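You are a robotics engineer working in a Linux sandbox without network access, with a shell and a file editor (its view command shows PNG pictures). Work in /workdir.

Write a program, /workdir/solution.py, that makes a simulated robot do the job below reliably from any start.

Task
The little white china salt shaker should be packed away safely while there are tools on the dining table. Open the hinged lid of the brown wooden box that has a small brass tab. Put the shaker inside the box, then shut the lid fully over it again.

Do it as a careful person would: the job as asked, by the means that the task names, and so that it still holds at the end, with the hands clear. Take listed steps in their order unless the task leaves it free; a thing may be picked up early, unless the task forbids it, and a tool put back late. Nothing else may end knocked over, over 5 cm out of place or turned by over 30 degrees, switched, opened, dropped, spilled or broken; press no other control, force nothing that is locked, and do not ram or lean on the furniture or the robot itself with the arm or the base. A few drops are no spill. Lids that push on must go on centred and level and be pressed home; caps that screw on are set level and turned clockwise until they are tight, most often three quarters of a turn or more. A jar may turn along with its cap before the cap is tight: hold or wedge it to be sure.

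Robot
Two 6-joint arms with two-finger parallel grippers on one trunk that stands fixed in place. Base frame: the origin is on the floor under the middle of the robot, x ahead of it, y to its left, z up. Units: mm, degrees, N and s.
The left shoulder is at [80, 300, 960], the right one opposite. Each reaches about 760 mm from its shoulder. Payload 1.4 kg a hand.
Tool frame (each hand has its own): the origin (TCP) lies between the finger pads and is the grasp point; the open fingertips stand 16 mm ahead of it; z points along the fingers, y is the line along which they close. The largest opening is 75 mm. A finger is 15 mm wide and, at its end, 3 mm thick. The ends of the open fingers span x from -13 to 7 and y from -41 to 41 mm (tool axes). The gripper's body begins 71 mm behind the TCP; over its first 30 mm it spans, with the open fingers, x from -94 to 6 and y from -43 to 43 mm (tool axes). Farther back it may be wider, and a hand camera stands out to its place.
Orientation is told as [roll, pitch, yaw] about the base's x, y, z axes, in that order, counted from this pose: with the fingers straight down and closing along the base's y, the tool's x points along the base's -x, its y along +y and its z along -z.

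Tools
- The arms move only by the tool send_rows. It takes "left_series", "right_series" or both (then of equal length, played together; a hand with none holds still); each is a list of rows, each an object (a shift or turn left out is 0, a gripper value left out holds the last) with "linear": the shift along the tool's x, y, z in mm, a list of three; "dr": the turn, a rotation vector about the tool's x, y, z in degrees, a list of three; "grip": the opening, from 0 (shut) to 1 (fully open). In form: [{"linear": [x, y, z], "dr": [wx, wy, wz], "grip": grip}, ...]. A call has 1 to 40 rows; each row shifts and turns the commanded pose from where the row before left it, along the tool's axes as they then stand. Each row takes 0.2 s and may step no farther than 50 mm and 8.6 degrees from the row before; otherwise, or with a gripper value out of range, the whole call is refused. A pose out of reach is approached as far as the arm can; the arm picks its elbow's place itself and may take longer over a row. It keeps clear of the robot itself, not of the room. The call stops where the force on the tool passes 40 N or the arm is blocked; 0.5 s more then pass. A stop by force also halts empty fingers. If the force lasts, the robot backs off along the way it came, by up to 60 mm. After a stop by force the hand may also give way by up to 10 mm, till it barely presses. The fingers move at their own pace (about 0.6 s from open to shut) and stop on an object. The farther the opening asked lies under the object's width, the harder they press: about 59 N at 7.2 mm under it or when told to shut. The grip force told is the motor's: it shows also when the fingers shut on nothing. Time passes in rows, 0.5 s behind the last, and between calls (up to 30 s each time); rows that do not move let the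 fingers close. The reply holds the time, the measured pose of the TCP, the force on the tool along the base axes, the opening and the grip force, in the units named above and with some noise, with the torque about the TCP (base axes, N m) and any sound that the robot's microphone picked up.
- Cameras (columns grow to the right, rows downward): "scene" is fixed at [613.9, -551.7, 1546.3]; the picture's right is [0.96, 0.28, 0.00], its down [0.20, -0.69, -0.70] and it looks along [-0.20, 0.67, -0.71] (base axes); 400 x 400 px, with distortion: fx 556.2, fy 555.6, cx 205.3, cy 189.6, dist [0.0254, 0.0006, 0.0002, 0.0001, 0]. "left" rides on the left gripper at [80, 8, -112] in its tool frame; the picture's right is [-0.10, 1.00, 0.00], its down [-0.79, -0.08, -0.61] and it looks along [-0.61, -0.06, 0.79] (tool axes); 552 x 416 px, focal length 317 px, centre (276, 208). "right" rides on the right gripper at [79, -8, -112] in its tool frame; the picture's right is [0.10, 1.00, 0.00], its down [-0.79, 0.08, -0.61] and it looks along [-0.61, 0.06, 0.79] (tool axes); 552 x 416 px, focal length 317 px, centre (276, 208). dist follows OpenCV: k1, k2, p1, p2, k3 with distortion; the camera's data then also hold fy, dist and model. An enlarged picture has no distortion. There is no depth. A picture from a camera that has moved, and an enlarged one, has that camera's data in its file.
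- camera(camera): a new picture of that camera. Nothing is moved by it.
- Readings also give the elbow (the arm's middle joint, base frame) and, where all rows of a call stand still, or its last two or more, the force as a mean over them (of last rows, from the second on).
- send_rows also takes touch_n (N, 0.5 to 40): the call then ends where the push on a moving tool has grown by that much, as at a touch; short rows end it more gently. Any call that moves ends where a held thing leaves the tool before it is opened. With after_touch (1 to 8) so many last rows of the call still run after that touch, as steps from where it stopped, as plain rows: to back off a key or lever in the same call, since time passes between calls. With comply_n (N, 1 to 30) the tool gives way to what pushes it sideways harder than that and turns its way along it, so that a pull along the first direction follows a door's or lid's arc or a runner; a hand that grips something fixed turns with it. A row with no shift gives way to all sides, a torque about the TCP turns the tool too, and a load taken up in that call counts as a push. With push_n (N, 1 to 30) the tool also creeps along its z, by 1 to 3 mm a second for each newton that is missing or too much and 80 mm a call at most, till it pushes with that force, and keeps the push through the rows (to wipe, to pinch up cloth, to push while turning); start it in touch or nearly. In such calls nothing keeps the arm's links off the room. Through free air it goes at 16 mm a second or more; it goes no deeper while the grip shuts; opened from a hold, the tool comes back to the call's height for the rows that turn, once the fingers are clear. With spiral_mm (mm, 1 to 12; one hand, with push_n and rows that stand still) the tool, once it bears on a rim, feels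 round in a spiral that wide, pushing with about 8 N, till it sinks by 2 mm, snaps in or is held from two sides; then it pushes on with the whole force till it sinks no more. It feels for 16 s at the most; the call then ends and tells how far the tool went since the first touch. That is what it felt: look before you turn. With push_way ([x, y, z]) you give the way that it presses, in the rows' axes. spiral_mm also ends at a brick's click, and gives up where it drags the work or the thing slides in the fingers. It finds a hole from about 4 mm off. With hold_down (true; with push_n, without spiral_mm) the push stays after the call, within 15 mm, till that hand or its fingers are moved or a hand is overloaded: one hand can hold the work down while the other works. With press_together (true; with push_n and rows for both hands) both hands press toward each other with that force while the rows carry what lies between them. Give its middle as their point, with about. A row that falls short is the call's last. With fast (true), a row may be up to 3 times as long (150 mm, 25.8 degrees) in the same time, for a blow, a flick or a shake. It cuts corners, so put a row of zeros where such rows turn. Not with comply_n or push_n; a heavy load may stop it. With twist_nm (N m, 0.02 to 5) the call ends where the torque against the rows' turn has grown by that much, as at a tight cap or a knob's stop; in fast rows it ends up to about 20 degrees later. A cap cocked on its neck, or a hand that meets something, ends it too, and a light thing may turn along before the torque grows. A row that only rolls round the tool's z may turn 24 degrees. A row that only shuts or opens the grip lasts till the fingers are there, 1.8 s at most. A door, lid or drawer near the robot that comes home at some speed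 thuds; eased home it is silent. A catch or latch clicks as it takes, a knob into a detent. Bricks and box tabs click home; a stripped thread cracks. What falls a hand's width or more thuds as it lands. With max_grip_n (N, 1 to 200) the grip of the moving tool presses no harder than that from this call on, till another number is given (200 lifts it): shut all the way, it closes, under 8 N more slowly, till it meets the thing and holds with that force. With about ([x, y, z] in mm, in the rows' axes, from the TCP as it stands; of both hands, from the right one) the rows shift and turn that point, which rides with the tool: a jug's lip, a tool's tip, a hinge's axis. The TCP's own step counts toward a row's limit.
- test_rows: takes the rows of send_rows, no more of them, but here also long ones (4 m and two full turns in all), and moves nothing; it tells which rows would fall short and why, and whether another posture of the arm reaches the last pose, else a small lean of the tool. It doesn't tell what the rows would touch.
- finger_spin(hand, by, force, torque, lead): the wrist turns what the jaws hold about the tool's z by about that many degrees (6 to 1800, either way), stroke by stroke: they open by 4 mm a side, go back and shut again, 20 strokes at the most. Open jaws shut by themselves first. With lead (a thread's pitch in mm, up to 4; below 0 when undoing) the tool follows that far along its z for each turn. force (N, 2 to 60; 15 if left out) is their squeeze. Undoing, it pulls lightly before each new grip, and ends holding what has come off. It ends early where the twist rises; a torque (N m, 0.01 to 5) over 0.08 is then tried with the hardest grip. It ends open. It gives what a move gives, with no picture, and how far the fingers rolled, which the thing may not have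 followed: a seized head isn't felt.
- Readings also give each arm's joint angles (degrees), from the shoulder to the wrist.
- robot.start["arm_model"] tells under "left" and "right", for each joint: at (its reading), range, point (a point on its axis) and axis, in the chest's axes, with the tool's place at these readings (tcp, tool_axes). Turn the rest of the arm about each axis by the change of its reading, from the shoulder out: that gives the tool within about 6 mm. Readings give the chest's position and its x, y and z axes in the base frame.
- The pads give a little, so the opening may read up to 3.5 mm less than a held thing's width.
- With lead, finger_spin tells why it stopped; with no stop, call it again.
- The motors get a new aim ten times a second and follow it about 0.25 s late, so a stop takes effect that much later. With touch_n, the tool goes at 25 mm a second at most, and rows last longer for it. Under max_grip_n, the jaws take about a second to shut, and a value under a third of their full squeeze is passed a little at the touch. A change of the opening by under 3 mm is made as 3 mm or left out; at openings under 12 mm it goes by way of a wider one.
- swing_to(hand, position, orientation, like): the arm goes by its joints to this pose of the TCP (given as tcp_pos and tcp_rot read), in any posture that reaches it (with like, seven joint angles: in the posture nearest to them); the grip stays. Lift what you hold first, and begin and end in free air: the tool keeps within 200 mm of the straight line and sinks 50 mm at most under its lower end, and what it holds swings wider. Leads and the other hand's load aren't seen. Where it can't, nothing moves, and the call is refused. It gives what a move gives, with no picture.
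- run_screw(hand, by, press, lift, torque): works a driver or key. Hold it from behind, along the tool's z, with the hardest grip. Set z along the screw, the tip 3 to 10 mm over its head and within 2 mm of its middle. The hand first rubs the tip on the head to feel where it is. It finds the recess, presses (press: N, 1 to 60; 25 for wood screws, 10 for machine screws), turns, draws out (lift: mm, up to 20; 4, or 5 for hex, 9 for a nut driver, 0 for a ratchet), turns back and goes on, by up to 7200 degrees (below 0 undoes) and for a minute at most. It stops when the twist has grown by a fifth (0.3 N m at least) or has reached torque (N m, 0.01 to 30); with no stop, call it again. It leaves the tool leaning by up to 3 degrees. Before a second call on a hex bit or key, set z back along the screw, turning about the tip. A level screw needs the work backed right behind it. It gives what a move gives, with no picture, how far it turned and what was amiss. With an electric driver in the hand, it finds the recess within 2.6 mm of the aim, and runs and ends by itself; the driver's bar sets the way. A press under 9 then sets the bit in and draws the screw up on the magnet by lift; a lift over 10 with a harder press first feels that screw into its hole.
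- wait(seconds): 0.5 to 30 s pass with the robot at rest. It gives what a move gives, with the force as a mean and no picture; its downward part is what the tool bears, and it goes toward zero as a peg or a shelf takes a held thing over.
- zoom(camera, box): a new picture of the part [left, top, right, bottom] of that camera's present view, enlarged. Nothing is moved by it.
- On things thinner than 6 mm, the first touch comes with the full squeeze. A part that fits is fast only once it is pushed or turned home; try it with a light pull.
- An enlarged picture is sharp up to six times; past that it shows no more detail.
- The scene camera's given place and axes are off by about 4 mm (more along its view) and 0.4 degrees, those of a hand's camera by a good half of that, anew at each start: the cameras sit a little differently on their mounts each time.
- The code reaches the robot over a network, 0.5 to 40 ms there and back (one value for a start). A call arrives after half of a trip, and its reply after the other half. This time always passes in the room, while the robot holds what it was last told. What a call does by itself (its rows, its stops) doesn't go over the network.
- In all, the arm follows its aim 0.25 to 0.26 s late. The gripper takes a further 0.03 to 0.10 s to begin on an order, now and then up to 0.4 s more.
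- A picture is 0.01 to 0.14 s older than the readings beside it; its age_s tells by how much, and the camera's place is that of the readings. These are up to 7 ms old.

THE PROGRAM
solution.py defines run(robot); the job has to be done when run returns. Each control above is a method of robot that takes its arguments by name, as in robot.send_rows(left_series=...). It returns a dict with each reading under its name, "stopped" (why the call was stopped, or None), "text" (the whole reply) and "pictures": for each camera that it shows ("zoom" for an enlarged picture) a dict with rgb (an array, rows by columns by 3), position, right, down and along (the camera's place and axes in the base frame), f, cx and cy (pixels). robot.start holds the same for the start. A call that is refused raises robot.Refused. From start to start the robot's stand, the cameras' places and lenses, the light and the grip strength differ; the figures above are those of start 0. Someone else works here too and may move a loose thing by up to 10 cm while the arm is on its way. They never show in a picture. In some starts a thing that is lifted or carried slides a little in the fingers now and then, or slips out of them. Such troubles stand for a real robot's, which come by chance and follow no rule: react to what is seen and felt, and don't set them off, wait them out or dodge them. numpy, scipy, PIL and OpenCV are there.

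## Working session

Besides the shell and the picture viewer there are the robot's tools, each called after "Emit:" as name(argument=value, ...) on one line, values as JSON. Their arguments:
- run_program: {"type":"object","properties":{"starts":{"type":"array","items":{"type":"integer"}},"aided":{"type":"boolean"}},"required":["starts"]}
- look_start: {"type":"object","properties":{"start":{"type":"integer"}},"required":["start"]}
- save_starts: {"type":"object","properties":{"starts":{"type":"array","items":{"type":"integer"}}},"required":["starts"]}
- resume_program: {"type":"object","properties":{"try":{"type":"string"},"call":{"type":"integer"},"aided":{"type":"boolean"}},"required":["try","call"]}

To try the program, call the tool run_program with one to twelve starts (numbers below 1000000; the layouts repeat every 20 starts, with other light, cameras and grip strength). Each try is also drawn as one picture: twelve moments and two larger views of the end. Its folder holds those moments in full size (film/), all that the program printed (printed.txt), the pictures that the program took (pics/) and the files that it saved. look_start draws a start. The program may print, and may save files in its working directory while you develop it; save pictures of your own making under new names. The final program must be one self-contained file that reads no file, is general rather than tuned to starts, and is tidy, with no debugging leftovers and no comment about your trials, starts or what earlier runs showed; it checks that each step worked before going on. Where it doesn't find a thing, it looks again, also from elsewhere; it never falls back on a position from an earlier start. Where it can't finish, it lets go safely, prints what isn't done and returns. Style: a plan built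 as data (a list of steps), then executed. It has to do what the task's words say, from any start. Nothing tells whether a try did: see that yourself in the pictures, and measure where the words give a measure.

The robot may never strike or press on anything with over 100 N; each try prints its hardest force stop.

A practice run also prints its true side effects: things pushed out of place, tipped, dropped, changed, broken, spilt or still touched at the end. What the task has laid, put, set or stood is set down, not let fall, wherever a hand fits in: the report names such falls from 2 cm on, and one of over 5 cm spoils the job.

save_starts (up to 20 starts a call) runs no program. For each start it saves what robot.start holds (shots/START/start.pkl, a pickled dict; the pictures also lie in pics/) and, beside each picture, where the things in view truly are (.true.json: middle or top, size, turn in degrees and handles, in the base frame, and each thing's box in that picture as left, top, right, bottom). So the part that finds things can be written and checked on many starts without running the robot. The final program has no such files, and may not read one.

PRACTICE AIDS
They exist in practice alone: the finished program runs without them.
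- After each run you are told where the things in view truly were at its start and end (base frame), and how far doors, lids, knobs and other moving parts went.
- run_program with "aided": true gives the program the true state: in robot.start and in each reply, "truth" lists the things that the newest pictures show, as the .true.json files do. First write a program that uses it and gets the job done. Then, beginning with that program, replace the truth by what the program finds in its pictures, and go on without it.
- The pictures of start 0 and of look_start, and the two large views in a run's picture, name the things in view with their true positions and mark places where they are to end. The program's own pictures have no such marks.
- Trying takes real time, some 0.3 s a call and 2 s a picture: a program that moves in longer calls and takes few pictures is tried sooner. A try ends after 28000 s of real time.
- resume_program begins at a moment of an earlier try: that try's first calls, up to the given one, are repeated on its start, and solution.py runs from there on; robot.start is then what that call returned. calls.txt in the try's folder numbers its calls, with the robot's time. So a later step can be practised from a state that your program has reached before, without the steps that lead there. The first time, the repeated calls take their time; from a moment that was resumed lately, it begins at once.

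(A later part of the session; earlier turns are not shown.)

```bash
cd /workdir && cat parts/30_vision.py parts/40_belief.py parts/45_search.py
```

```text
# ---------------------------------------------------------------- pictures

def sample(image, pixels):
    """Bilinear look-up at an array of (column, row) places."""
    flat = np.float32(pixels).reshape(-1, 2)
    padded = np.vstack([flat, np.zeros((1024 - len(flat) % 1024, 2), np.float32)]).reshape(-1, 1024, 2)
    values = cv2.remap(image, padded, None, cv2.INTER_LINEAR, borderMode=cv2.BORDER_REPLICATE)
    return values.reshape((-1,) + image.shape[2:])[:len(flat)].reshape(pixels.shape[:-1] + image.shape[2:])


def ramp(values, zero, one):
    return np.clip((values - zero) / (one - zero), 0, 1)


def told_camera(picture):
    axes = np.c_[picture["right"], picture["down"], picture["along"]]
    return pose(Rotation.from_matrix(axes).as_matrix(), picture["position"])


class View:
    """An undistorted picture and its colour classes; camera gives the camera's true frame for a belief."""

    def __init__(self, picture, camera=None):
        self.f = picture["f"]
        self.centre = np.array([picture["cx"], picture["cy"]]) - 0.5
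        self.rgb = picture["rgb"]
        if picture.get("dist") is not None:
            ideal = np.array([[self.f, 0, self.centre[0]], [0, self.f, self.centre[1]], [0, 0, 1]])
            lens = ideal.copy()
            lens[1, 1] = picture.get("fy", self.f)
            self.rgb = cv2.undistort(self.rgb, lens, np.array(picture["dist"], float), None, ideal)
        self.camera = camera or (lambda belief: told_camera(picture) @ nudge(belief["scene"]))
        self.log = cv2.GaussianBlur(np.log(np.float32(self.rgb) + 20), (0, 0), 0.8)
        red, green, blue = cv2.split(self.log)
        self.cloth = ramp(green - red, 0.25, 0.5) * ramp(green, 3.7, 4.0)
        self.wood = ramp(red - green, -0.15, 0.05) * ramp(red - green, 0.75, 0.6) * ramp(green - blue, 0.05, 0.15)
        self.pale = (ramp(np.abs(red - green + 0.03), 0.4, 0.25) * ramp(np.abs(green - blue - 0.05), 0.35, 0.22)
                     * ramp(green, 4.4, 4.7))
        self.free = np.zeros(red.shape, np.float32)
        self.free[3:-3, 3:-3] = 1
        self.ridges = None

    def pixels(self, points):
        """Where points given in the camera's frame show."""
        return self.centre + self.f * points[..., :2] / np.maximum(points[..., 2:], 1.0)

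    def hide(self, points, margin=4):
        """Rules out what the convex hull of these points (camera frame) covers."""
        hull = cv2.convexHull(np.int32(np.round(self.pixels(points))))
        cv2.fillConvexPoly(self.free, hull, 0)
        cv2.polylines(self.free, [hull], True, 0, 2 * margin)

    def edge_near(self, pixels, normals):
        """How much of an edge across these normals lies within a few pixels, from 0 to 1."""
        if self.ridges is None:
            smooth = cv2.GaussianBlur(self.log, (0, 0), 1.0)
            across, down = cv2.Sobel(smooth, -1, 1, 0) / 8, cv2.Sobel(smooth, -1, 0, 1) / 8
            slopes = [np.linalg.norm(across * np.float32(np.cos(a)) + down * np.float32(np.sin(a)), axis=2)
                      for a in np.arange(8) * np.pi / 8]
            sharp = [ramp(slopes[k] - 1.5 * slopes[(k + 4) % 8], 0.01, 0.06) for k in range(8)]
            self.ridges = np.array([cv2.GaussianBlur(cv2.dilate(s, np.ones((3, 3))), (0, 0), 2) for s in sharp])
        way = np.int32(np.round(np.arctan2(normals[..., 1], normals[..., 0]) * 8 / np.pi)) % 8
        column = np.clip(np.int32(pixels[..., 0] + 0.5), 0, self.free.shape[1] - 1)
        row = np.clip(np.int32(pixels[..., 1] + 0.5), 0, self.free.shape[0] - 1)
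        return self.ridges[way, row, column]


class Outline:
    """Points on the edges that a model should show, in the camera's frame.

    along is the piece of edge that each point stands for; pale marks the edges of white parts.
    """

    def __init__(self, points, along, outward, weight, pale=False):
        self.points, self.along, self.outward = points, along, outward
        self.weight = weight * np.ones(len(points))
        self.pale = pale * np.ones(len(points))

    def drawn(self, view):
        """Pixels, outward normals and weights; a point weighs by the length of edge in sight that it stands for."""
        pixels = view.pixels(self.points)
        tangent = view.pixels(self.points + self.along) - pixels
        normals = unit(tangent[:, ::-1] * [1, -1])
        outward = view.pixels(self.points + self.outward) - pixels
        normals *= np.where((normals * outward).sum(1) < 0, -1, 1)[:, None]
        seen = (sample(view.free, pixels) > 0.99) & (self.points[:, 2] > 25)
        return pixels, normals, self.weight * seen * np.minimum(np.linalg.norm(tangent, axis=1) / 4, 3)

    def grain(self, view):
        """The pixels by which an edge may miss its point though the model fits."""
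        return np.clip(0.4 * view.f / np.maximum(self.points[:, 2], 25), 1, 2.5)


def edge_offsets(view, pixels, normals, pale, reach):
    """Distance along each normal to the most likely edge, and how clear that edge is."""
    steps = np.arange(-reach.max() - 1.5, reach.max() + 1.6, 0.5)
    sideways = np.array([-3, -1.5, 0, 1.5, 3])[:, None] * (normals[:, ::-1] * [1, -1])[:, None, None]
    line = pixels[:, None] + steps[:, None] * normals[:, None]
    colours = sample(view.log, line[:, :, None] + sideways).mean(2)
    change = colours[:, :-4] - colours[:, 4:]
    steps, line = steps[2:-2], line[:, 2:-2]
    strength = np.linalg.norm(change, axis=2)
    allowed = (change.sum(2) * pale[:, None] >= 0) * (1 - sample(view.cloth, line - 2.5 * normals[:, None]))
    allowed *= np.abs(steps) <= reach[:, None]
    before, here, after = strength[:, :-2], strength[:, 1:-1], strength[:, 2:]
    clear = (here >= before) * (here > after) * ramp(here, 0.05, 0.3) * allowed[:, 1:-1]
    best = (clear * np.exp(-(steps[1:-1] / reach[:, None]) ** 2)).argmax(1)
    at = np.arange(len(best)), best
    fine = 0.25 * (before[at] - after[at]) / np.minimum(before[at] - 2 * here[at] + after[at], -1e-6)
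    return steps[1:-1][best] + np.clip(fine, -0.5, 0.5), clear[at]


def pixel_slopes(view, outline_at, state):
    """How the outline's pixels move with each number of the state."""
    here, *nudged = [view.pixels(outline_at(state + step).points) for step in 0.01 * np.eye(len(state) + 1, len(state), -1)]
    return (np.stack(nudged, -1) - here[..., None]) / 0.01


def rough_fits(view, outline_at, mean, cover, count=3, draws=1000):
    """A few distinct states, drawn from the belief, whose outlines lie near edges of the right colours."""
    outline, spread, random = outline_at(mean), np.linalg.cholesky(cover), np.random.default_rng(0)
    pixels, normals, weight = outline.drawn(view)
    picks = np.searchsorted(np.cumsum(weight), (np.arange(120) + 0.5) / 120 * weight.sum())
    motion, normals = pixel_slopes(view, outline_at, mean)[picks] @ spread, normals[picks]
    wooden, gap = (outline.weight[picks] > 0.5) & (outline.pale[picks] == 0), 4 * normals
    guesses = random.standard_normal((draws, len(mean))) * np.linspace(0, 2, draws)[:, None] ** 0.5
    for jitter in (0.45, 0.25, 0.12, 0):
        moved = pixels[picks] + np.tensordot(guesses, motion, (1, 2))
        spilt = sample(view.cloth, moved - gap)
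        border = sample(view.cloth, moved + gap) + sample(view.wood, moved - gap) - sample(view.wood, moved + gap)
        merit = view.edge_near(moved, normals) * (1 - spilt) - 0.5 * spilt + 0.3 * wooden * border
        score = (merit * sample(view.free, moved)).mean(1) - 0.002 * (guesses ** 2).sum(1)
        if jitter:
            kept = guesses[np.argsort(-score)[:draws // 20]]
            tries = np.repeat(kept, 19, 0)
            guesses = np.vstack([kept, tries + jitter * random.standard_normal(tries.shape)])
    for _ in range(count):
        best = score.argmax()
        score[np.abs(((moved - moved[best]) * normals).sum(2)).mean(1) < 2] = -np.inf
        yield mean + spread @ guesses[best]


def fit_outline(view, outline_at, mean, cover):
    """Updates a Gaussian belief so that the model's outline lies on the picture's edges.

    Returns the new mean and covariance and the share of the outline that was found (NaN if none is in sight).
    """
    expected = outline_at(mean).drawn(view)[2].sum()
    if expected < 12:
        return mean, cover, np.nan
    stiffness, results = np.linalg.inv(cover), [(-1, mean, cover, 0.0)]
    for state in rough_fits(view, outline_at, mean, cover):
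        for turn, reach in enumerate((10, 8, 6, 4, 3, 2.5, 2.5)):
            outline = outline_at(state)
            pixels, normals, weight = outline.drawn(view)
            if turn % 3 == 0:
                motion = pixel_slopes(view, outline_at, state)
            use = np.flatnonzero(weight)
            if not len(use):
                break
            weight, grain = weight[use], outline.grain(view)[use]
            offset, clear = edge_offsets(view, pixels[use], normals[use], outline.pale[use], np.maximum(reach, 2.5 * grain))
            jacobian = np.einsum("ni,nik->nk", normals[use], motion[use])
            step = np.zeros(len(state))
            for _ in range(5):
                left = offset - jacobian @ step
                trust = weight * clear / (1 + (left / np.maximum(1.2 * grain, reach / 3)) ** 2) ** 2
                trust /= (EDGE_NOISE * grain) ** 2
                information = stiffness + jacobian.T @ (trust[:, None] * jacobian)
                step = np.linalg.solve(information, jacobian.T @ (trust * offset) + stiffness @ (mean - state))
            state = state + step
        else:
            found = weight @ (ramp(clear, 0, 0.4) * ramp(np.abs(left) / grain, 2, 0.7))
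            share = found / max(weight.sum(), 0.6 * expected)
            surprise = (state - mean) @ stiffness @ (state - mean)
            results.append((share - 0.002 * surprise, state, np.linalg.inv(information), share))
    return max(results, key=lambda result: result[0])[1:]
# ---------------------------------------------------------------- belief

JOINT_ERROR = np.array([1.2, 2.5, 2.5, 3.0, 2.0, 1.5])
TOOL_ERROR = np.array([2.5, 2.5, 2.5, 0.5, 0.5, 0.5])
SCENE_ERROR = np.array([5, 5, 7, 0.5, 0.5, 0.5])
PICTURE_ERROR = np.array([0.4, 0.4, 0.4, 0.1, 0.1, 0.1, 0.1])


class Belief:
    """One Gaussian over the errors of the arms and cameras and the places of the things."""

    SPREADS = {"left joints": JOINT_ERROR, "left tool": TOOL_ERROR, "right joints": JOINT_ERROR,
               "right tool": TOOL_ERROR, "scene": SCENE_ERROR,
               "table": [30], "box": [1, 1, 1], "lid": [1], "shaker": [1] * 6}

    def __init__(self):
        ends = np.cumsum([len(spread) for spread in self.SPREADS.values()])
        self.at = {name: np.arange(end - len(self.SPREADS[name]), end) for name, end in zip(self.SPREADS, ends)}
        self.mean = np.zeros(ends[-1])
        self.mean[self.at["table"]] = TABLE_HEIGHT
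        self.cover = np.diag(np.concatenate(list(self.SPREADS.values())) ** 2)
        self.posture = np.eye(3)

    def __getitem__(self, name):
        return self.mean[self.at[name]]

    def __setitem__(self, name, values):
        self.mean[self.at[name]] = values

    def copy(self):
        other = Belief()
        other.adopt(self)
        return other

    def adopt(self, other):
        self.mean, self.cover, self.posture = other.mean.copy(), other.cover.copy(), other.posture

    def fade(self, name, kept, spread):
        """Keeps this share of what is known of a part and adds fresh doubt."""
        at = self.at[name]
        self.cover[at] *= kept
        self.cover[:, at] *= kept
        self.cover[at, at] += np.square(spread)

    def reset(self, name, values, spread):
        self[name] = values
        self.fade(name, 0, spread)

    def loosen(self, name, spread):
        self.fade(name, 1, spread)

    @property
    def table(self):
        return self["table"][0]

    @property
    def lid(self):
        return self["lid"][0]

    def box(self):
        x, y, yaw = self["box"]
        return pose(rot([0, 0, yaw]), [x, y, self.table])

    def shaker(self):
        values = self["shaker"]
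        return pose(rot(values[3:]) @ self.posture, values[:3] + self.table * UP)

    def put_shaker(self, frame, spread):
        self.posture = frame[:3, :3]
        self.reset("shaker", [*(frame[:3, 3] - self.table * UP), 0, 0, 0], spread)

    def slopes(self, function):
        """How a function of the belief changes with each of its numbers."""
        here, other, columns = function(self), self.copy(), []
        for step in 0.01 * np.eye(len(self.mean)):
            other.mean = self.mean + step
            columns.append((function(other) - here) / 0.01)
        return np.array(columns).T

    def pin(self, name, camera):
        """Ties a thing's place on the table to its line of sight, however the camera and the table's height err."""
        sight = apply(inv(camera(self)), [*self[name][:2], self.table])

        def crossing(belief):
            frame = camera(belief)
            ray = frame[:3, :3] @ sight
            return (frame[:3, 3] + ray * (belief.table - frame[2, 3]) / ray[2])[:2]

        mix = np.eye(len(self.mean))
        mix[self.at[name][:2]] += self.slopes(crossing)
        self.cover = mix @ self.cover @ mix.T

    def observe(self, view, thing, outline):
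        """Returns the belief after fitting a thing's outline in a view, and the share of it that was found.

        thing gives its frame for a belief; outline takes that frame in the camera's frame and the lid's angle.
        """
        seen = inv(view.camera(self)) @ thing(self)

        def measure(belief):
            offset = inv(seen) @ inv(view.camera(belief)) @ thing(belief)
            return np.r_[difference(np.eye(4), offset), belief.lid]

        prior, slopes, after = measure(self), self.slopes(measure), self.copy()
        doubt = slopes @ self.cover @ slopes.T + np.diag(PICTURE_ERROR ** 2)
        found, left, share = fit_outline(view, lambda s: outline(seen @ nudge(s), s[6]), prior, doubt)
        gain = self.cover @ slopes.T @ np.linalg.inv(doubt)
        after.mean = self.mean + gain @ (found - prior)
        for _ in range(2):
            bend = measure(after) - prior - slopes @ (after.mean - self.mean)
            after.mean = self.mean + gain @ (found - prior - bend)
        after.cover = self.cover - gain @ (doubt - left) @ gain.T
        after.cover = (after.cover + after.cover.T) / 2
        return after, share

    def fit_box(self, view):
        return self.observe(view, Belief.box, box_outline)

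    def fit_shaker(self, view):
        box = inv(self.shaker()) @ self.box()
        return self.observe(view, Belief.shaker, lambda shaker, angle: shaker_outline(shaker, shaker @ box, angle))
# ---------------------------------------------------------------- searching

SEARCH_AREA = grid(np.arange(250, 1000, 4), np.arange(-550, 550, 4))
SHAKER_STRAY = 300.0


def shown_mean(view, camera, image, points, in_sight=True):
    """Mean of an image over the last axis of points (base frame), and the share of them that is in sight."""
    local = apply(inv(camera), points)
    pixels = view.pixels(local)
    seen = sample(view.free, pixels) * (local[..., 2] > 30) * in_sight
    return (sample(image, pixels) * seen).sum(-1) / (seen.sum(-1) + 1e-6), seen.mean(-1)


def best_apart(places, scores, count, apart):
    """Indices of the best scores above 0 whose places lie apart."""
    scores, picks = scores.copy(), []
    while len(picks) < count and len(scores) and scores.max() > 0:
        picks.append(scores.argmax())
        scores[np.linalg.norm(places - places[picks[-1]], axis=1) < apart] = 0
    return picks


def box_candidates(view, belief):
    """Likely (x, y, yaw) of the box: brown all through, with tablecloth round its foot."""
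    camera, places = view.camera(belief), SEARCH_AREA[(SEARCH_AREA % 12 < 4).all(1)]
    places = np.c_[places, np.full(len(places), belief.table)]
    brown, seen = shown_mean(view, camera, view.wood, places[:, None] + grid([-25, 25], [-25, 25], [30, 70]))
    places = places[(brown > 0.6) & (seen > 0.4)]
    if not len(places):
        return []
    inside = grid([-68, -25, 25, 68], [-43, 0, 43], [8, 50, 88])
    ring = np.vstack([grid([-88, 88], [-40, -13, 13, 40], [0]), grid([-65, -33, 0, 33, 65], [-63, 63], [0])])
    sides = np.round(ring / [88, 63, 1] * 0.51)
    rows = []
    for yaw in range(-90, 90, 10):
        turn = rot([0, 0, yaw]).T
        brown, seen = shown_mean(view, camera, view.wood, places[:, None] + inside @ turn)
        green = shown_mean(view, camera, view.cloth, places[:, None] + inside @ turn)[0]
        points = places[:, None] + ring @ turn
        facing = ((camera[:3, 3] - points) * (sides @ turn)).sum(2) > 0
        cloth, shown = shown_mean(view, camera, view.cloth, points[:, :, None])
        around = (cloth * shown * facing).sum(1) / ((shown * facing).sum(1) + 1)
        rows.append(np.c_[places[:, :2], np.full(len(places), yaw), brown - 2 * green + around + 0.3 * seen - 1.2])
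    rows = np.vstack(rows)
    return rows[best_apart(rows[:, :3] * [1, 1, 1.5], rows[:, 3], 3, 45), :3]


def resting_places(belief, near, lying):
    """Middles of the shaker's body, standing or lying on the table or in the box, near a place if one is given."""
    places = np.c_[SEARCH_AREA, np.full(len(SEARCH_AREA), belief.table)]
    if near is not None:
        places = places[np.linalg.norm((places - near)[:, :2], axis=1) < SHAKER_STRAY]
    local = np.abs(apply(inv(belief.box()), places)[:, :2])
    inside, outside = (local < HOLLOW[1, :2] - 16).all(1), (local > BODY[1, :2] + 14).any(1)
    places[:, 2] += inside * HOLLOW[0, 2] + (SHAKER_RADIUS if lying else SHAKER_MIDDLE)
    return places[inside | outside]


def shaker_candidates(view, belief, near, lying):
    """Likely frames of the shaker: a pale band of its size that is not pale all round."""
    camera, to_box = view.camera(belief), inv(belief.box())

    def mean_of(image, points):
        hidden = behind_box(apply(to_box, camera[:3, 3]), apply(to_box, points).reshape(-1, 3), belief.lid)
        return shown_mean(view, camera, image, points, ~hidden.reshape(points.shape[:-1]))

    middles = resting_places(belief, near, lying)
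    spread = grid([0], [0], [0, 15] if lying else [-12, 3, 18])
    middles = middles[shown_mean(view, camera, view.pale, middles[:, None] + spread)[0] > 0.3]
    if not len(middles):
        return []
    postures = [rot([0, 0, turn]) @ rot([0, 90, 0]) for turn in range(0, 360, 20)] if lying else [np.eye(3)]
    sight, scores = unit(camera[:3, 3] - middles), []
    for axis in np.array(postures)[:, :, 2]:
        across = unit(np.cross(axis, sight)) * np.where(sight @ axis < 0, -1, 1)[:, None]
        axes = np.stack([np.cross(across, axis), across, 0 * across + axis], 1)

        def pale_at(*spans):
            return mean_of(view.pale, middles[:, None] + (grid(*spans) - SHAKER_MIDDLE * UP) @ axes)

        body, seen = pale_at([0], [-13, 0, 13], [6, 16, 26, 36, 46])
        beside = sum(pale_at([0], [side], [5, 18, 32, 45])[0] for side in (-25, 25))
        below = pale_at([22], [-10, 0, 10], [-6])[0]
        above = pale_at([0], [-20, 20], [66, 74])[0] + pale_at([-10], [-10, 10], [84, 94])[0]
        scores.append(body - 0.5 * beside - 0.3 * (below + above) + 0.3 * seen - 0.4)
    scores = np.array(scores)
    return [pose(postures[scores[:, k].argmax()], middles[k]) @ pose(place=-SHAKER_MIDDLE * UP)
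            for k in best_apart(middles, scores.max(0), 3, 25)]
```

```bash
cd /workdir && cat parts/50_arm.py parts/60_planning.py
```

```text
# ---------------------------------------------------------------- arms

FULL_OPENING = 75.0
FULL_SQUEEZE = 200.0
JOINT_LEAD = np.array([0.15, 0.45, 0.45, 0.35, 0.25, 0.28])
JOINT_SLACK = np.array([0.45, 1.0, 0.9, 0.8, 0.7, 0.65])


class Arm:
    """Moves one hand by its believed true pose and takes pictures with its camera."""

    def __init__(self, robot, side, belief):
        self.robot, self.side, self.belief = robot, side, belief
        self.chain = Chain(robot.start, side)
        self.angles = self.commanded = self.chain.home
        self.settled = True
        self.take(robot.start)
        self.mount = self.told_mount = inv(self.tool()) @ told_camera(robot.start["pictures"][side])
        self.parking = shifted(self.tool(), [-20, 40 if side == "right" else -40, 100])

    def take(self, reply):
        """Takes over the readings of a reply."""
        def reading(name):
            return np.array(reply[f"{self.side}_{name}"], float)

        axes = Rotation.from_euler("xyz", reading("tcp_rot"), degrees=True).as_matrix() @ FINGERS_DOWN
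        before = self.chain.forward(self.angles)
        read = pose(axes, reading("tcp_pos"))
        self.angles = self.chain.solve(read, reading("joint angles")[Chain.JOINTS], free=True)[0]
        self.commanded = self.angles + np.clip(self.commanded - self.angles, -JOINT_SLACK, JOINT_SLACK)
        self.opening, self.squeeze = float(reading("gripper_width")), float(reading("gripper_force"))
        kept = np.exp(-np.linalg.norm(difference(before, read) * [1, 1, 1, 3, 3, 3]) / 400)
        self.belief[f"{self.side} tool"] *= kept
        self.belief.fade(f"{self.side} tool", kept, TOOL_ERROR * np.sqrt(1 - kept ** 2))

    def tool(self, belief=None):
        """Where the tool truly is."""
        belief = belief or self.belief
        return self.chain.forward(self.angles + belief[f"{self.side} joints"]) @ nudge(belief[f"{self.side} tool"])

    def camera(self, belief=None):
        return self.tool(belief) @ self.mount

    def angles_for(self, goal, near=None):
        """The joint readings that put the tool truly at this pose, and by how much they miss it."""
        return self.chain.solve(goal @ inv(nudge(self.belief[f"{self.side} tool"])),
                                self.angles if near is None else near, self.belief[f"{self.side} joints"])

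    def play(self, goals, pace, opening=None):
        """Passes through true poses, leading each joint by its friction. False if the arm was stopped."""
        start, angles, aims = self.tool(), self.angles, [self.commanded]
        slack = self.commanded - self.angles
        for goal in goals:
            count = steps_between(start, goal, pace)
            for share in np.arange(1, count + 1) / count:
                before, angles = angles, self.angles_for(between(start, goal, share), angles)[0]
                way, moving = np.sign(angles - before), ramp(np.abs(angles - before), 0.02, 0.12)
                slack = slack + moving * (way * np.maximum(JOINT_LEAD, way * slack) - slack)
                aims.append(angles + slack)
            start = goal
        rows, frames = [], [self.chain.forward(aim) for aim in aims]
        for a, b in zip(frames, frames[1:]):
            count = steps_between(a, b, 45)
            for k in range(count):
                step = difference(np.eye(4), inv(between(a, b, k / count)) @ between(a, b, (k + 1) / count))
                rows.append({"linear": step[:3].tolist(), "dr": step[3:].tolist()})
        if opening is not None:
            rows[0]["grip"] = opening / FULL_OPENING
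        self.settled = False
        for first in range(0, len(rows), 40):
            reply = self.robot.send_rows(**{f"{self.side}_series": rows[first:first + 40]})
            if reply["stopped"] or first + 40 >= len(rows):
                break
        self.commanded = aims[-1]
        self.take(reply)
        if reply["stopped"]:
            self.commanded = self.angles
        return not reply["stopped"]

    def move(self, *goals, pace=30, within=None, opening=None):
        """Goes through these poses and, if asked, corrects until the last is met within so many mm."""
        free = self.play(goals, pace, opening)
        for _ in range(4 if within else 0):
            if not free or np.linalg.norm(difference(self.tool(), goals[-1]) * [1, 1, 1, 1.5, 1.5, 1.5]) < within:
                break
            free = self.play(goals[-1:], 4)
        return free

    def grip(self, opening, force=FULL_SQUEEZE):
        rows = [{"grip": opening / FULL_OPENING}]
        self.take(self.robot.send_rows(**{f"{self.side}_series": rows}, max_grip_n=force))

    def rest(self, seconds):
        self.take(self.robot.wait(seconds=seconds))
        self.settled = True

    def look(self):
        """A picture from the hand's camera, taken at rest, with the hand itself ruled out."""
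        if not self.settled:
            self.rest(0.8)
        view = View(self.robot.camera(camera=self.side)["pictures"][self.side], self.camera)
        for part in hand_parts(self.opening):
            view.hide(apply(inv(self.mount), part))
        return view

    def calibrate(self):
        """Finds the camera's place on the hand from the fingertips in its picture."""
        view = self.look()
        view.free[3:-3, 3:-3] = 1
        view.cloth[:] = 0
        doubt = np.diag([3, 3, 3, 0.3, 0.3, 0.3]) ** 2
        fix, _, share = fit_outline(
            view, lambda s: finger_outline(inv(self.told_mount @ nudge(s)), self.opening), np.zeros(6), doubt)
        if share > 0.6:
            self.mount = self.told_mount @ nudge(fix)
        return share > 0.6

# ---------------------------------------------------------------- planning

REACH_MARGIN = np.array([3, 3, 8, 2, 3, 3])
CLUTTER_HEIGHT = 40.0
TAB_GAP = 4.5
CAP_GRIP = np.array([-3.0, 0, 72.0])
SHAKER_APPROACH = 60.0
SHAKER_RELEASE = 38.0
SHAKER_LIFT = 45.0


def block_distance(points, blocks):
    """Least signed distance from any of the points to any of the blocks."""
    blocks = np.array(blocks)
    beyond = np.maximum(blocks[:, :1] - points, points - blocks[:, 1:])
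    return (np.linalg.norm(np.maximum(beyond, 0), axis=2) + np.minimum(beyond.max(2), 0)).min()


def box_distance(points, angle):
    """Least distance to the box and its lid, for points in the box's frame."""
    return min(block_distance(points, WALLS), block_distance(apply(inv(lid_frame(angle)), points), [LID, TAB]))


def spare_reach(arm, goal, near=None):
    """Degrees by which the joints stay inside their safe range at this pose; below 0 it is out of reach."""
    angles, miss = arm.angles_for(goal, near)
    spare = np.minimum(angles - arm.chain.limits[:, 0], arm.chain.limits[:, 1] - angles) - REACH_MARGIN
    return spare.min() - miss


def find_route(arm, goal, cloud, room, others=()):
    """The shortest way through at most two via poses that keeps the cloud clear of the box, the table and others."""
    belief, start = arm.belief, arm.tool()
    to_box = inv(belief.box())

    def clearance(frame):
        points = apply(to_box @ frame, cloud)
        gaps = [box_distance(points, belief.lid), points[:, 2].min() - CLUTTER_HEIGHT]
        return np.array(gaps + [block_distance(apply(inv(other) @ frame, cloud), [block]) for other, block in others])

    ends = [(frame, clearance(frame) - 2) for frame in (start, goal)]

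    def is_free(frame):
        needs = [gaps + 0.15 * np.linalg.norm(frame[:3, 3] - end[:3, 3]) for end, gaps in ends]
        return (clearance(frame) >= np.minimum(room, np.minimum(*needs))).all()

    vias = [shifted(between(start, goal, share), [-back, 0, up])
            for share, back, up in grid(np.linspace(0, 1, 6), [0, 25, 50, 75, 110, 160], [0, 45, 100, 160])]
    nodes = [start] + [via for via in vias if is_free(via)] + [goal]
    last, places = len(nodes) - 1, np.array([node[:3, 3] for node in nodes])
    apart = np.linalg.norm(places[:, None] - places, axis=2) + 10

    @functools.cache
    def leg_works(i, j):
        count = steps_between(nodes[i], nodes[j], 12)
        frames = [between(nodes[i], nodes[j], share) for share in np.arange(1, count + 1) / count]
        if not all(is_free(frame) for frame in frames[count // 2::-3] + frames):
            return False
        return all(arm.angles_for(frame)[1] < 3 for frame in frames[::-4])

    routes = [(0, last)] + [(0, *via, last) for n in (1, 2) for via in itertools.combinations(range(1, last), n)]
    for route in sorted(routes, key=lambda route: apart[route[:-1], route[1:]].sum()):
        legs = list(zip(route, route[1:]))
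        if all(leg_works(*leg) for leg in legs[-1:] + legs):
            return [nodes[i] for i in route[1:]]
    return None


def tab_pose(belief, angle, headings, out=0.0, back=0.0):
    """The tool with the tab between its fingertips, or so far out from the lid and back along the fingers."""
    heading = np.interp(angle, [0, LID_OPEN], headings)
    corner = apply(pose(aimed(heading, 90, 90)), [7, 0, 15])
    place = [-3, LID[0, 1] - TAB_GAP - corner[1] - out, TAB[:, 2].mean()]
    return belief.box() @ lid_frame(angle) @ pose(aimed(heading, 88, 90), place) @ pose(place=[0, 0, -back])


def tab_clear_pose(belief, angle, headings, share=1.0):
    """The tool just off the tab: beside it while the lid is low, behind it while the lid is high."""
    out, back = (np.interp(angle, [20, 70], ends) for ends in ([26, 6], [0, 50]))
    return tab_pose(belief, angle, headings, share * out, share * back)


def choose_tab_headings(arm):
    """How the fingers slant to the lid's front when it is shut and when it is open."""
    def merit(angle, heading):
        poses = tab_pose(arm.belief, angle, [heading] * 2), tab_clear_pose(arm.belief, angle, [heading] * 2)
        return min(6, *(spare_reach(arm, goal) for goal in poses)) - 0.2 * abs(heading - 20)

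    return [max(range(5, 41, 3), key=lambda heading: merit(angle, heading)) for angle in (0, LID_OPEN)]


def cap_pose(shaker, heading, tilt):
    """The tool with a standing shaker's cap between its fingers."""
    return pose(aimed(heading, tilt), shaker[:3, 3] + rot([0, 0, heading]) @ CAP_GRIP)


def choose_set_down(arm, held):
    """Where to stand the shaker in the box: its frame in the box's frame, and the room left round hand and shaker."""
    cloud = np.vstack([apply(inv(held), hand_cloud(SHAKER_RELEASE)), SHAKER_HULL[SHAKER_HULL[:, 2] > 30]])
    pointing = inv(held)[:3, 2]
    level = rot([0, 0, -np.degrees(np.arctan2(pointing[1], pointing[0]))])
    options = []
    for heading, x, y in grid(np.arange(-10, 41, 5), np.arange(-30, 46, 10), np.arange(-8, 17, 4)):
        spot = pose(rot([0, 0, heading]) @ level, [x, y, HOLLOW[0, 2]])
        options.append((box_distance(apply(spot, cloud), arm.belief.lid), spot))
    for room, spot in sorted(options, key=lambda option: -option[0]):
        goal = arm.belief.box() @ spot @ inv(held)
        if room > 2 and spare_reach(arm, goal) > 0 and spare_reach(arm, shifted(goal, 100 * UP)) > -6:
            return spot, room
    return None, 0.0


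def choose_heading(arm, shaker, tilt):
    """The merit (0 if there is none) of the best heading for fingers of this tilt on a standing shaker, and that heading."""
    belief, cloud, best = arm.belief, hand_cloud(SHAKER_APPROACH), (0, None)
    for heading in range(-60, 61, 5):
        goal = cap_pose(shaker, heading, tilt)
        room = min(box_distance(apply(inv(belief.box()) @ goal @ pose(place=[0, 0, -back]), cloud), belief.lid)
                   for back in (0, 30, 60))
        if room > 4:
            spare = min(spare_reach(arm, goal), 4 + spare_reach(arm, shifted(goal, SHAKER_LIFT * UP)))
            merit = (spare > 0) * (20 + min(room, 20) + 0.5 * min(spare, 15))
            best = max(best, (merit, heading), key=lambda option: option[0])
    return best


def choose_grasp(arm, merit_later):
    """Heading and tilt for taking the cap, given the merit of each tilt for setting the shaker down afterwards."""
    best = (0, None)
    for tilt in range(35, 71, 5):
        merit, heading = choose_heading(arm, arm.belief.shaker(), tilt)
        later = merit and merit_later(tilt)
        if later:
            best = max(best, (merit + later + 0.4 * (90 - tilt), (heading, tilt)), key=lambda option: option[0])
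    return best[1]
```

```bash
cd /workdir && cat parts/70_job.py parts/80_plan.py
```

```text
# ---------------------------------------------------------------- the job

TAB_OPENING = 30.0
TAB_CAGE = 12.0
LID_ANGLES = [0, 20, 40, 60, 80, 98]
GENTLE_SQUEEZE = 8.0
CARRY_PACE = 16.0
CAP = pose(place=[0, 0, 68])
STANDING_DOUBT = [6, 6, 0.3, 0.2, 0.2, 0.1]
LYING_DOUBT = [6, 6, 1, 1.5, 1.5, 12]

# Where a hand looks from: (heading, tilt, roll) and place, in the base frame for the room, else in the box's frame.
ROOM_LOOKOUTS = [((25, 20, 0), [400, -170, 1040]), ((0, 25, 0), [400, -230, 1060]), ((45, 25, 0), [420, -60, 1060])]
SHUT_LOOKOUTS = [((25, 75, 90), [-170, -30, 200]), ((22, 82, 90), [-105, -70, 160])]
OPEN_LOOKOUTS = [((22, 38, 0), [-120, -40, 165]), ((35, 45, 0), [-150, 50, 160]), ((5, 35, 0), [-140, -60, 190])]
INSIDE_LOOKOUTS = [((25, 35, 90), [-60, -10, 200]), ((25, 30, 90), [-20, -15, 215])]
LEFT_LOOKOUTS = [((-35, 35, 0), [-160, 220, 210]), ((-25, 35, 0), [-150, 170, 190])]


class Trouble(Exception):
    """A step didn't go as it should."""


def expect(condition, trouble):
    if not condition:
        raise Trouble(trouble)


class Job:
    def __init__(self, robot):
        self.robot, self.belief = robot, Belief()
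        self.arms = {side: Arm(robot, side, self.belief) for side in ("left", "right")}
        self.arm = None
        self.box_found = False
        self.shaker = "lost"  # or "standing", "lying", "held", "inside"
        self.held = None  # the held shaker's frame in the tool's frame
        self.stands = []  # the places on the table where the shaker was seen standing

    # ---- seeing

    def scene(self, point=None, size=240.0):
        """A picture from the scene camera, enlarged round a point if one is given."""
        view = View(self.robot.camera(camera="scene")["pictures"]["scene"])
        if point is None:
            return view
        local = apply(inv(view.camera(self.belief)), point)
        half = size / 2 * view.f / local[2]
        middle = np.clip(view.pixels(local), half, np.array(view.free.shape[::-1]) - half)
        box = [int(value) for value in (*(middle - half), *(middle + half))]
        return View(self.robot.zoom(camera="scene", box=box)["pictures"]["zoom"])

    def adopt_best(self, fits, enough):
        """Adopts the best of these (belief, share of the outline found) if that share is enough."""
        fits = [fit for fit in fits if fit[1] > enough]
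        if fits:
            self.belief.adopt(max(fits, key=lambda fit: fit[1])[0])
        return bool(fits)

    def see_box(self, view):
        """Refines the box and its lid where they are expected."""
        wider = self.belief.copy()
        wider.loosen("box", [5, 5, 3])
        wider.loosen("lid", [6])
        return (self.adopt_best([self.belief.fit_box(view)], 0.6) or self.adopt_best([wider.fit_box(view)], 0.68))

    def see_lid(self, view):
        """Looks for the lid at any angle on the box where it is expected."""
        guesses = [self.belief.copy() for _ in LID_ANGLES]
        for guess, angle in zip(guesses, LID_ANGLES):
            guess.reset("lid", angle, [7 if angle else 1])
        return self.adopt_best([guess.fit_box(view) for guess in guesses], 0.65)

    def search_box(self, view):
        """Looks for the box anywhere in the view, its lid shut or open."""
        for x, y, yaw in box_candidates(view, self.belief):
            fits = []
            for turn, angle in itertools.product((0, 180), LID_ANGLES[::5] if self.box_found else [0]):
                guess = self.belief.copy()
                guess.reset("box", [x, y, yaw + turn], [9, 9, 6])
                guess.reset("lid", angle, [8 if angle else 0.3])
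                guess.pin("box", view.camera)
                fits.append(guess.fit_box(view))
            if self.adopt_best(fits, 0.65):
                return True
        return False

    def see_shaker(self, view):
        """Refines the shaker where it is expected."""
        return self.adopt_best([self.belief.fit_shaker(view)], 0.6)

    def search_shaker(self, view, enlarge=False):
        """Looks for the shaker anywhere in the view, standing or lying, and notes where it is."""
        near, fits = self.belief.shaker()[:3, 3] if self.stands else None, []
        for lying in (False, True):
            for frame in shaker_candidates(view, self.belief, near, lying):
                guess = self.belief.copy()
                guess.put_shaker(frame, LYING_DOUBT if lying else STANDING_DOUBT)
                guess.pin("shaker", view.camera)
                fits.append(guess.fit_shaker(self.scene(apply(frame, 38 * UP)) if enlarge else view))
                if fits[-1][1] > 0.75:
                    break
            if any(share > 0.75 for _, share in fits):
                break
        if not self.adopt_best(fits, 0.65):
            return False
        self.note_shaker()
        return True

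    def note_shaker(self):
        shaker = self.belief.shaker()
        if (np.abs(apply(inv(self.belief.box()) @ shaker, 38 * UP)) < HOLLOW[1]).all():
            self.shaker = "inside"
        elif shaker[2, 2] > 0.9:
            self.shaker = "standing"
            self.stands.append(shaker[:2, 3])
        else:
            self.shaker = "lying"

    def see_held(self, view):
        """Refines how the shaker hangs in the fingers, and rules it out of the view."""
        to_camera, box = inv(self.arm.mount), inv(self.arm.camera()) @ self.belief.box()

        def held(fix):
            return self.held @ CAP @ nudge(fix) @ inv(CAP)

        fix, _, share = fit_outline(view, lambda fix: shaker_outline(to_camera @ held(fix), box, self.belief.lid),
                                    np.zeros(6), np.diag([2, 0.7, 3, 1, 5, 0.1]) ** 2)
        if share > 0.6:
            self.held = held(fix)
        view.hide(apply(to_camera @ self.held, SHAKER_HULL))

    def feel_held(self):
        """Makes sure that the shaker is still between the fingers."""
        arm = self.arm
        for _ in range(4):
            if arm.opening > 20 and arm.squeeze < GENTLE_SQUEEZE / 2:
                arm.rest(1.0)
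        if arm.opening < 23:
            below = apply(arm.tool(), [0, 0, 0]) * [1, 1, 0] + self.belief.table * UP
            self.belief.put_shaker(pose(place=below), STANDING_DOUBT)
            self.shaker = "lost"
            arm.move(shifted(arm.tool(), max(10, self.belief.table + 150 - arm.tool()[2, 3]) * UP), pace=15)
            arm.grip(SHAKER_APPROACH)
            raise Trouble("the shaker slipped out of the fingers")

    def glance(self):
        """Takes a picture from the hand and refines what it holds and the box by it."""
        view = self.arm.look()
        if self.shaker == "held":
            self.feel_held()
            self.see_held(view)
        return view, self.see_box(view)

    # ---- moving

    def go(self, *goals, **how):
        free = self.arm.move(*goals, **how)
        if self.shaker == "held":
            self.feel_held()
        expect(free, "the hand was stopped on its way")

    def travel(self, goal, opening=None, room=22, **how):
        """Goes to a pose round the box and the shaker."""
        cloud, others = hand_cloud(max(opening or 0, self.arm.opening)), []
        if self.shaker == "held":
            cloud = np.vstack([cloud, apply(self.held, SHAKER_HULL)])
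        elif self.stands:
            others = [(self.belief.shaker(), [SHAKER_HULL.min(0), SHAKER_HULL.max(0)])]
        route = find_route(self.arm, goal, cloud, room, others) or find_route(self.arm, goal, cloud, room / 3, others)
        expect(route, "no free way for the hand")
        self.go(*route, opening=opening, **how)

    def lookouts(self, places, opening=None):
        """Goes to each of these places round the box in turn, as far as they are in reach, and yields its view."""
        for turn, place in places:
            goal = self.belief.box() @ pose(aimed(*turn), place)
            if spare_reach(self.arm, goal) > -3:
                self.travel(goal, opening)
                yield self.glance()[0]

    def use(self, side):
        """Parks the other hand; raises this one and finds its camera's place, if that is still to do."""
        if self.arm is self.arms[side]:
            return
        if self.arm:
            self.withdraw()
        arm = self.arm = self.arms[side]
        if arm.mount is arm.told_mount:
            self.go(arm.parking, opening=TAB_OPENING)
            for opening in (45, 20):
                if not arm.calibrate():
                    arm.grip(opening)
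                else:
                    break

    def withdraw(self):
        self.travel(self.arm.parking)

    # ---- finding

    def find_box(self):
        def views():
            yield self.scene()
            for turn, place in ROOM_LOOKOUTS:
                self.go(pose(aimed(*turn), place), opening=FULL_OPENING)
                yield self.arm.look()
                yield self.scene()

        expect(any(self.search_box(view) for view in views()), "the box isn't in sight")
        self.box_found = True

    def find_shaker(self):
        places = OPEN_LOOKOUTS + INSIDE_LOOKOUTS * int(self.belief.lid > 45)
        found = self.search_shaker(self.scene(), enlarge=True) or any(
            self.search_shaker(view) or self.search_shaker(self.scene(), enlarge=True)
            for view in self.lookouts(places, FULL_OPENING))
        expect(found, "the shaker isn't in sight")

    def check_shaker(self, places):
        """Looks from these places for the shaker that was just let go, and tells how it is."""
        if any(self.see_shaker(view) or self.search_shaker(view) for view in self.lookouts(places)):
            self.note_shaker()
        return self.shaker

    def survey(self):
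        """Looks at the whole box and finds it and its lid's angle afresh."""
        places = SHUT_LOOKOUTS[:1] * int(self.belief.lid < 45) + OPEN_LOOKOUTS
        expect(any(self.see_lid(view) or self.search_box(view) for view in self.lookouts(places)),
               "the box isn't where it was")

    # ---- the lid

    def take_tab(self):
        """Closes the fingers loosely round the tab; returns how they slant to the lid."""
        arm, belief = self.arm, self.belief
        if belief.lid < 45:
            list(self.lookouts(SHUT_LOOKOUTS, TAB_OPENING))
        headings = choose_tab_headings(arm)
        self.travel(tab_clear_pose(belief, belief.lid, headings), TAB_OPENING, within=3)
        for share in (0.5, 0):
            self.glance()
            self.go(tab_clear_pose(belief, belief.lid, headings, share), pace=6, within=1.5)
        expect(self.glance()[1], "the lid isn't at the fingers")
        self.go(tab_pose(belief, belief.lid, headings), pace=4, within=1.5)
        arm.grip(TAB_CAGE)
        return headings

    def swing_lid(self, stops):
        """Leads the lid by its tab through these angles, following it with the camera, and lets go of it."""
        arm, belief = self.arm, self.belief
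        headings = self.take_tab()
        angle, way = belief.lid, np.sign(stops[-1] - belief.lid)
        try:
            for stop in [stop for stop in stops if way * (stop - angle) > 3]:
                arc = [tab_pose(belief, step, headings) for step in np.linspace(angle, stop, 4)[1:]]
                self.go(*arc, **({"pace": 1.2} if stop < 0 else {"pace": 12, "within": 4}))
                angle = np.clip(stop, 0, LID_OPEN)
                belief.reset("lid", angle, [2])
                belief.loosen("box", [0.7, 0.7, 0.5])
                self.glance()
        finally:
            arm.grip(TAB_OPENING)
            arm.move(tab_pose(belief, angle, headings), tab_clear_pose(belief, angle, headings), pace=8)
            belief.loosen("lid", [2])

    def open_lid(self):
        self.swing_lid([7, 20, 35, 50, 65, 80, 92, LID_OPEN + 1])

    def shut_lid(self):
        self.swing_lid([90, 77, 62, 47, 32, 18, 8, -3])

    def lid_is_open(self):
        self.survey()
        return self.belief.lid > 93

    def lid_is_shut(self):
        self.survey()
        return self.belief.lid < 1.5

    # ---- the shaker

    def grasp_for_box(self):
        arm = self.arms["right"]
        return choose_grasp(arm, lambda tilt: 2 * choose_set_down(arm, inv(cap_pose(np.eye(4), 0, tilt)))[1])

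    def lift_shaker(self, grasp):
        """Closes in on the standing shaker by sight, takes it gently by its cap and lifts it straight up."""
        arm, belief = self.arm, self.belief
        expect(grasp, "the shaker is out of reach")
        planned = belief["shaker"][:2]
        for back in (105, 65, 35, 12):
            goal = cap_pose(belief.shaker(), *grasp) @ pose(place=[0, 0, -back])
            if back > 100:
                self.travel(goal, SHAKER_APPROACH)
            else:
                self.go(goal, pace=10, within=3)
            view = self.glance()[0]
            belief.loosen("shaker", [1.5, 1.5, 0, 0, 0, 0])
            if not self.see_shaker(view) and not self.search_shaker(view):
                self.shaker = "lost"
            if self.shaker != "standing" or np.linalg.norm(belief["shaker"][:2] - planned) > 20:
                self.go(goal @ pose(place=[0, 0, min(0, back - 70)]), pace=15)
                raise Trouble("the shaker isn't where it was")
        self.go(cap_pose(belief.shaker(), *grasp), pace=4, within=1.2)
        if self.see_shaker(self.glance()[0]):
            self.go(cap_pose(belief.shaker(), *grasp), pace=4, within=1.2)
        arm.grip(0, GENTLE_SQUEEZE)
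        self.stands.append(belief["shaker"][:2])
        self.held = inv(arm.tool()) @ pose(rot([0, 0, grasp[0]]), belief.shaker()[:3, 3])
        self.shaker = "held"
        self.glance()
        self.go(shifted(arm.tool(), SHAKER_LIFT * UP), pace=6)
        self.glance()

    def set_down(self, spot, heights):
        """Carries the shaker over a spot (its frame for a belief), lowers it through these heights and lets go."""
        arm, belief = self.arm, self.belief

        def above(height):
            return shifted(spot(belief) @ inv(self.held), height * UP)

        self.travel(above(heights[0]), room=15, pace=CARRY_PACE, within=3)
        for height in heights[1:]:
            self.glance()
            self.go(above(height), pace=8, within=2)
        self.glance()
        self.go(above(-2), pace=3)
        self.glance()
        arm.grip(SHAKER_RELEASE)
        belief.put_shaker(spot(belief), STANDING_DOUBT)
        self.shaker = "lost"
        self.go(shifted(arm.tool(), 50 * UP), pace=8)

    def stand_on_table(self, place):
        pointing = inv(self.held)[:3, 2]
        tilt, askew = np.degrees(np.arccos(-pointing[2])), np.degrees(np.arctan2(pointing[1], pointing[0]))
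        heading = choose_heading(self.arm, pose(place=[*place, self.belief.table]), tilt)[1]
        expect(heading is not None, "no room to stand the shaker on the table")
        self.set_down(lambda belief: pose(rot([0, 0, heading - askew]), [*place, belief.table]), (SHAKER_LIFT, 10))

    def bring_shaker(self):
        """Stands the shaker back where it was first seen."""
        list(self.lookouts(LEFT_LOOKOUTS, SHAKER_APPROACH))
        place = pose(place=[*self.stands[0], self.belief.table])
        self.lift_shaker(choose_grasp(self.arm, lambda tilt: choose_heading(self.arm, place, tilt)[0]))
        self.stand_on_table(self.stands[0])

    def shaker_is_standing(self):
        return self.check_shaker(LEFT_LOOKOUTS[::-1]) == "standing"

    def pick_shaker(self):
        self.lift_shaker(self.grasp_for_box())

    def shaker_is_held(self):
        return self.shaker == "held" and self.arm.squeeze > GENTLE_SQUEEZE / 2

    def put_shaker(self):
        spot, _ = choose_set_down(self.arm, self.held)
        if spot is None:
            self.stand_on_table(self.stands[-1])
            raise Trouble("the shaker hung askew in the fingers")
        self.set_down(lambda belief: belief.box() @ spot, (102, 60, 25, 8))

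    def shaker_is_inside(self):
        return self.check_shaker(INSIDE_LOOKOUTS) == "inside"

    def let_go(self):
        """Stands down what is held and parks the hand."""
        if self.shaker == "held":
            self.stand_on_table(self.stands[-1])
        self.withdraw()
# ---------------------------------------------------------------- the plan

Step = collections.namedtuple("Step", "name hand needed action check")

PLAN = [
    Step("find the box", "right", lambda job: not job.box_found,
         Job.find_box, None),
    Step("find the shaker", "right", lambda job: job.shaker == "lost",
         Job.find_shaker, None),
    Step("open the lid", "right", lambda job: job.shaker in ("standing", "lying") and job.belief.lid < 93,
         Job.open_lid, Job.lid_is_open),
    Step("bring the shaker within reach", "left", lambda job: job.shaker == "standing" and not job.grasp_for_box(),
         Job.bring_shaker, Job.shaker_is_standing),
    Step("pick up the shaker", "right", lambda job: job.shaker in ("standing", "lying"),
         Job.pick_shaker, Job.shaker_is_held),
    Step("stand the shaker in the box", "right", lambda job: job.shaker == "held",
         Job.put_shaker, Job.shaker_is_inside),
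    Step("shut the lid", "right", lambda job: job.belief.lid >= 1.5,
         Job.shut_lid, Job.lid_is_shut),
    Step("withdraw the hand", "right", lambda job: True,
         Job.withdraw, None),
]
TRIES = 5


def run(robot):
    """Goes through the plan, doing the steps that are still needed, and begins it anew after a trouble."""
    job, failures = Job(robot), collections.Counter()
    while True:
        try:
            for at, step in enumerate(PLAN):
                if step.needed(job):
                    job.use(step.hand)
                    step.action(job)
                    expect(step.check is None or step.check(job), "its check failed")
            print("Done: the shaker is in the box and the lid is shut.")
            return
        except (Trouble, robot.Refused) as trouble:
            print(f"{step.name}: {trouble}")
            failures[at] += 1
            if failures[at] == TRIES:
                break
    with contextlib.suppress(Trouble, robot.Refused):
        job.let_go()
    print("Not done:", ", ".join(step.name for step in PLAN[at:]))
```

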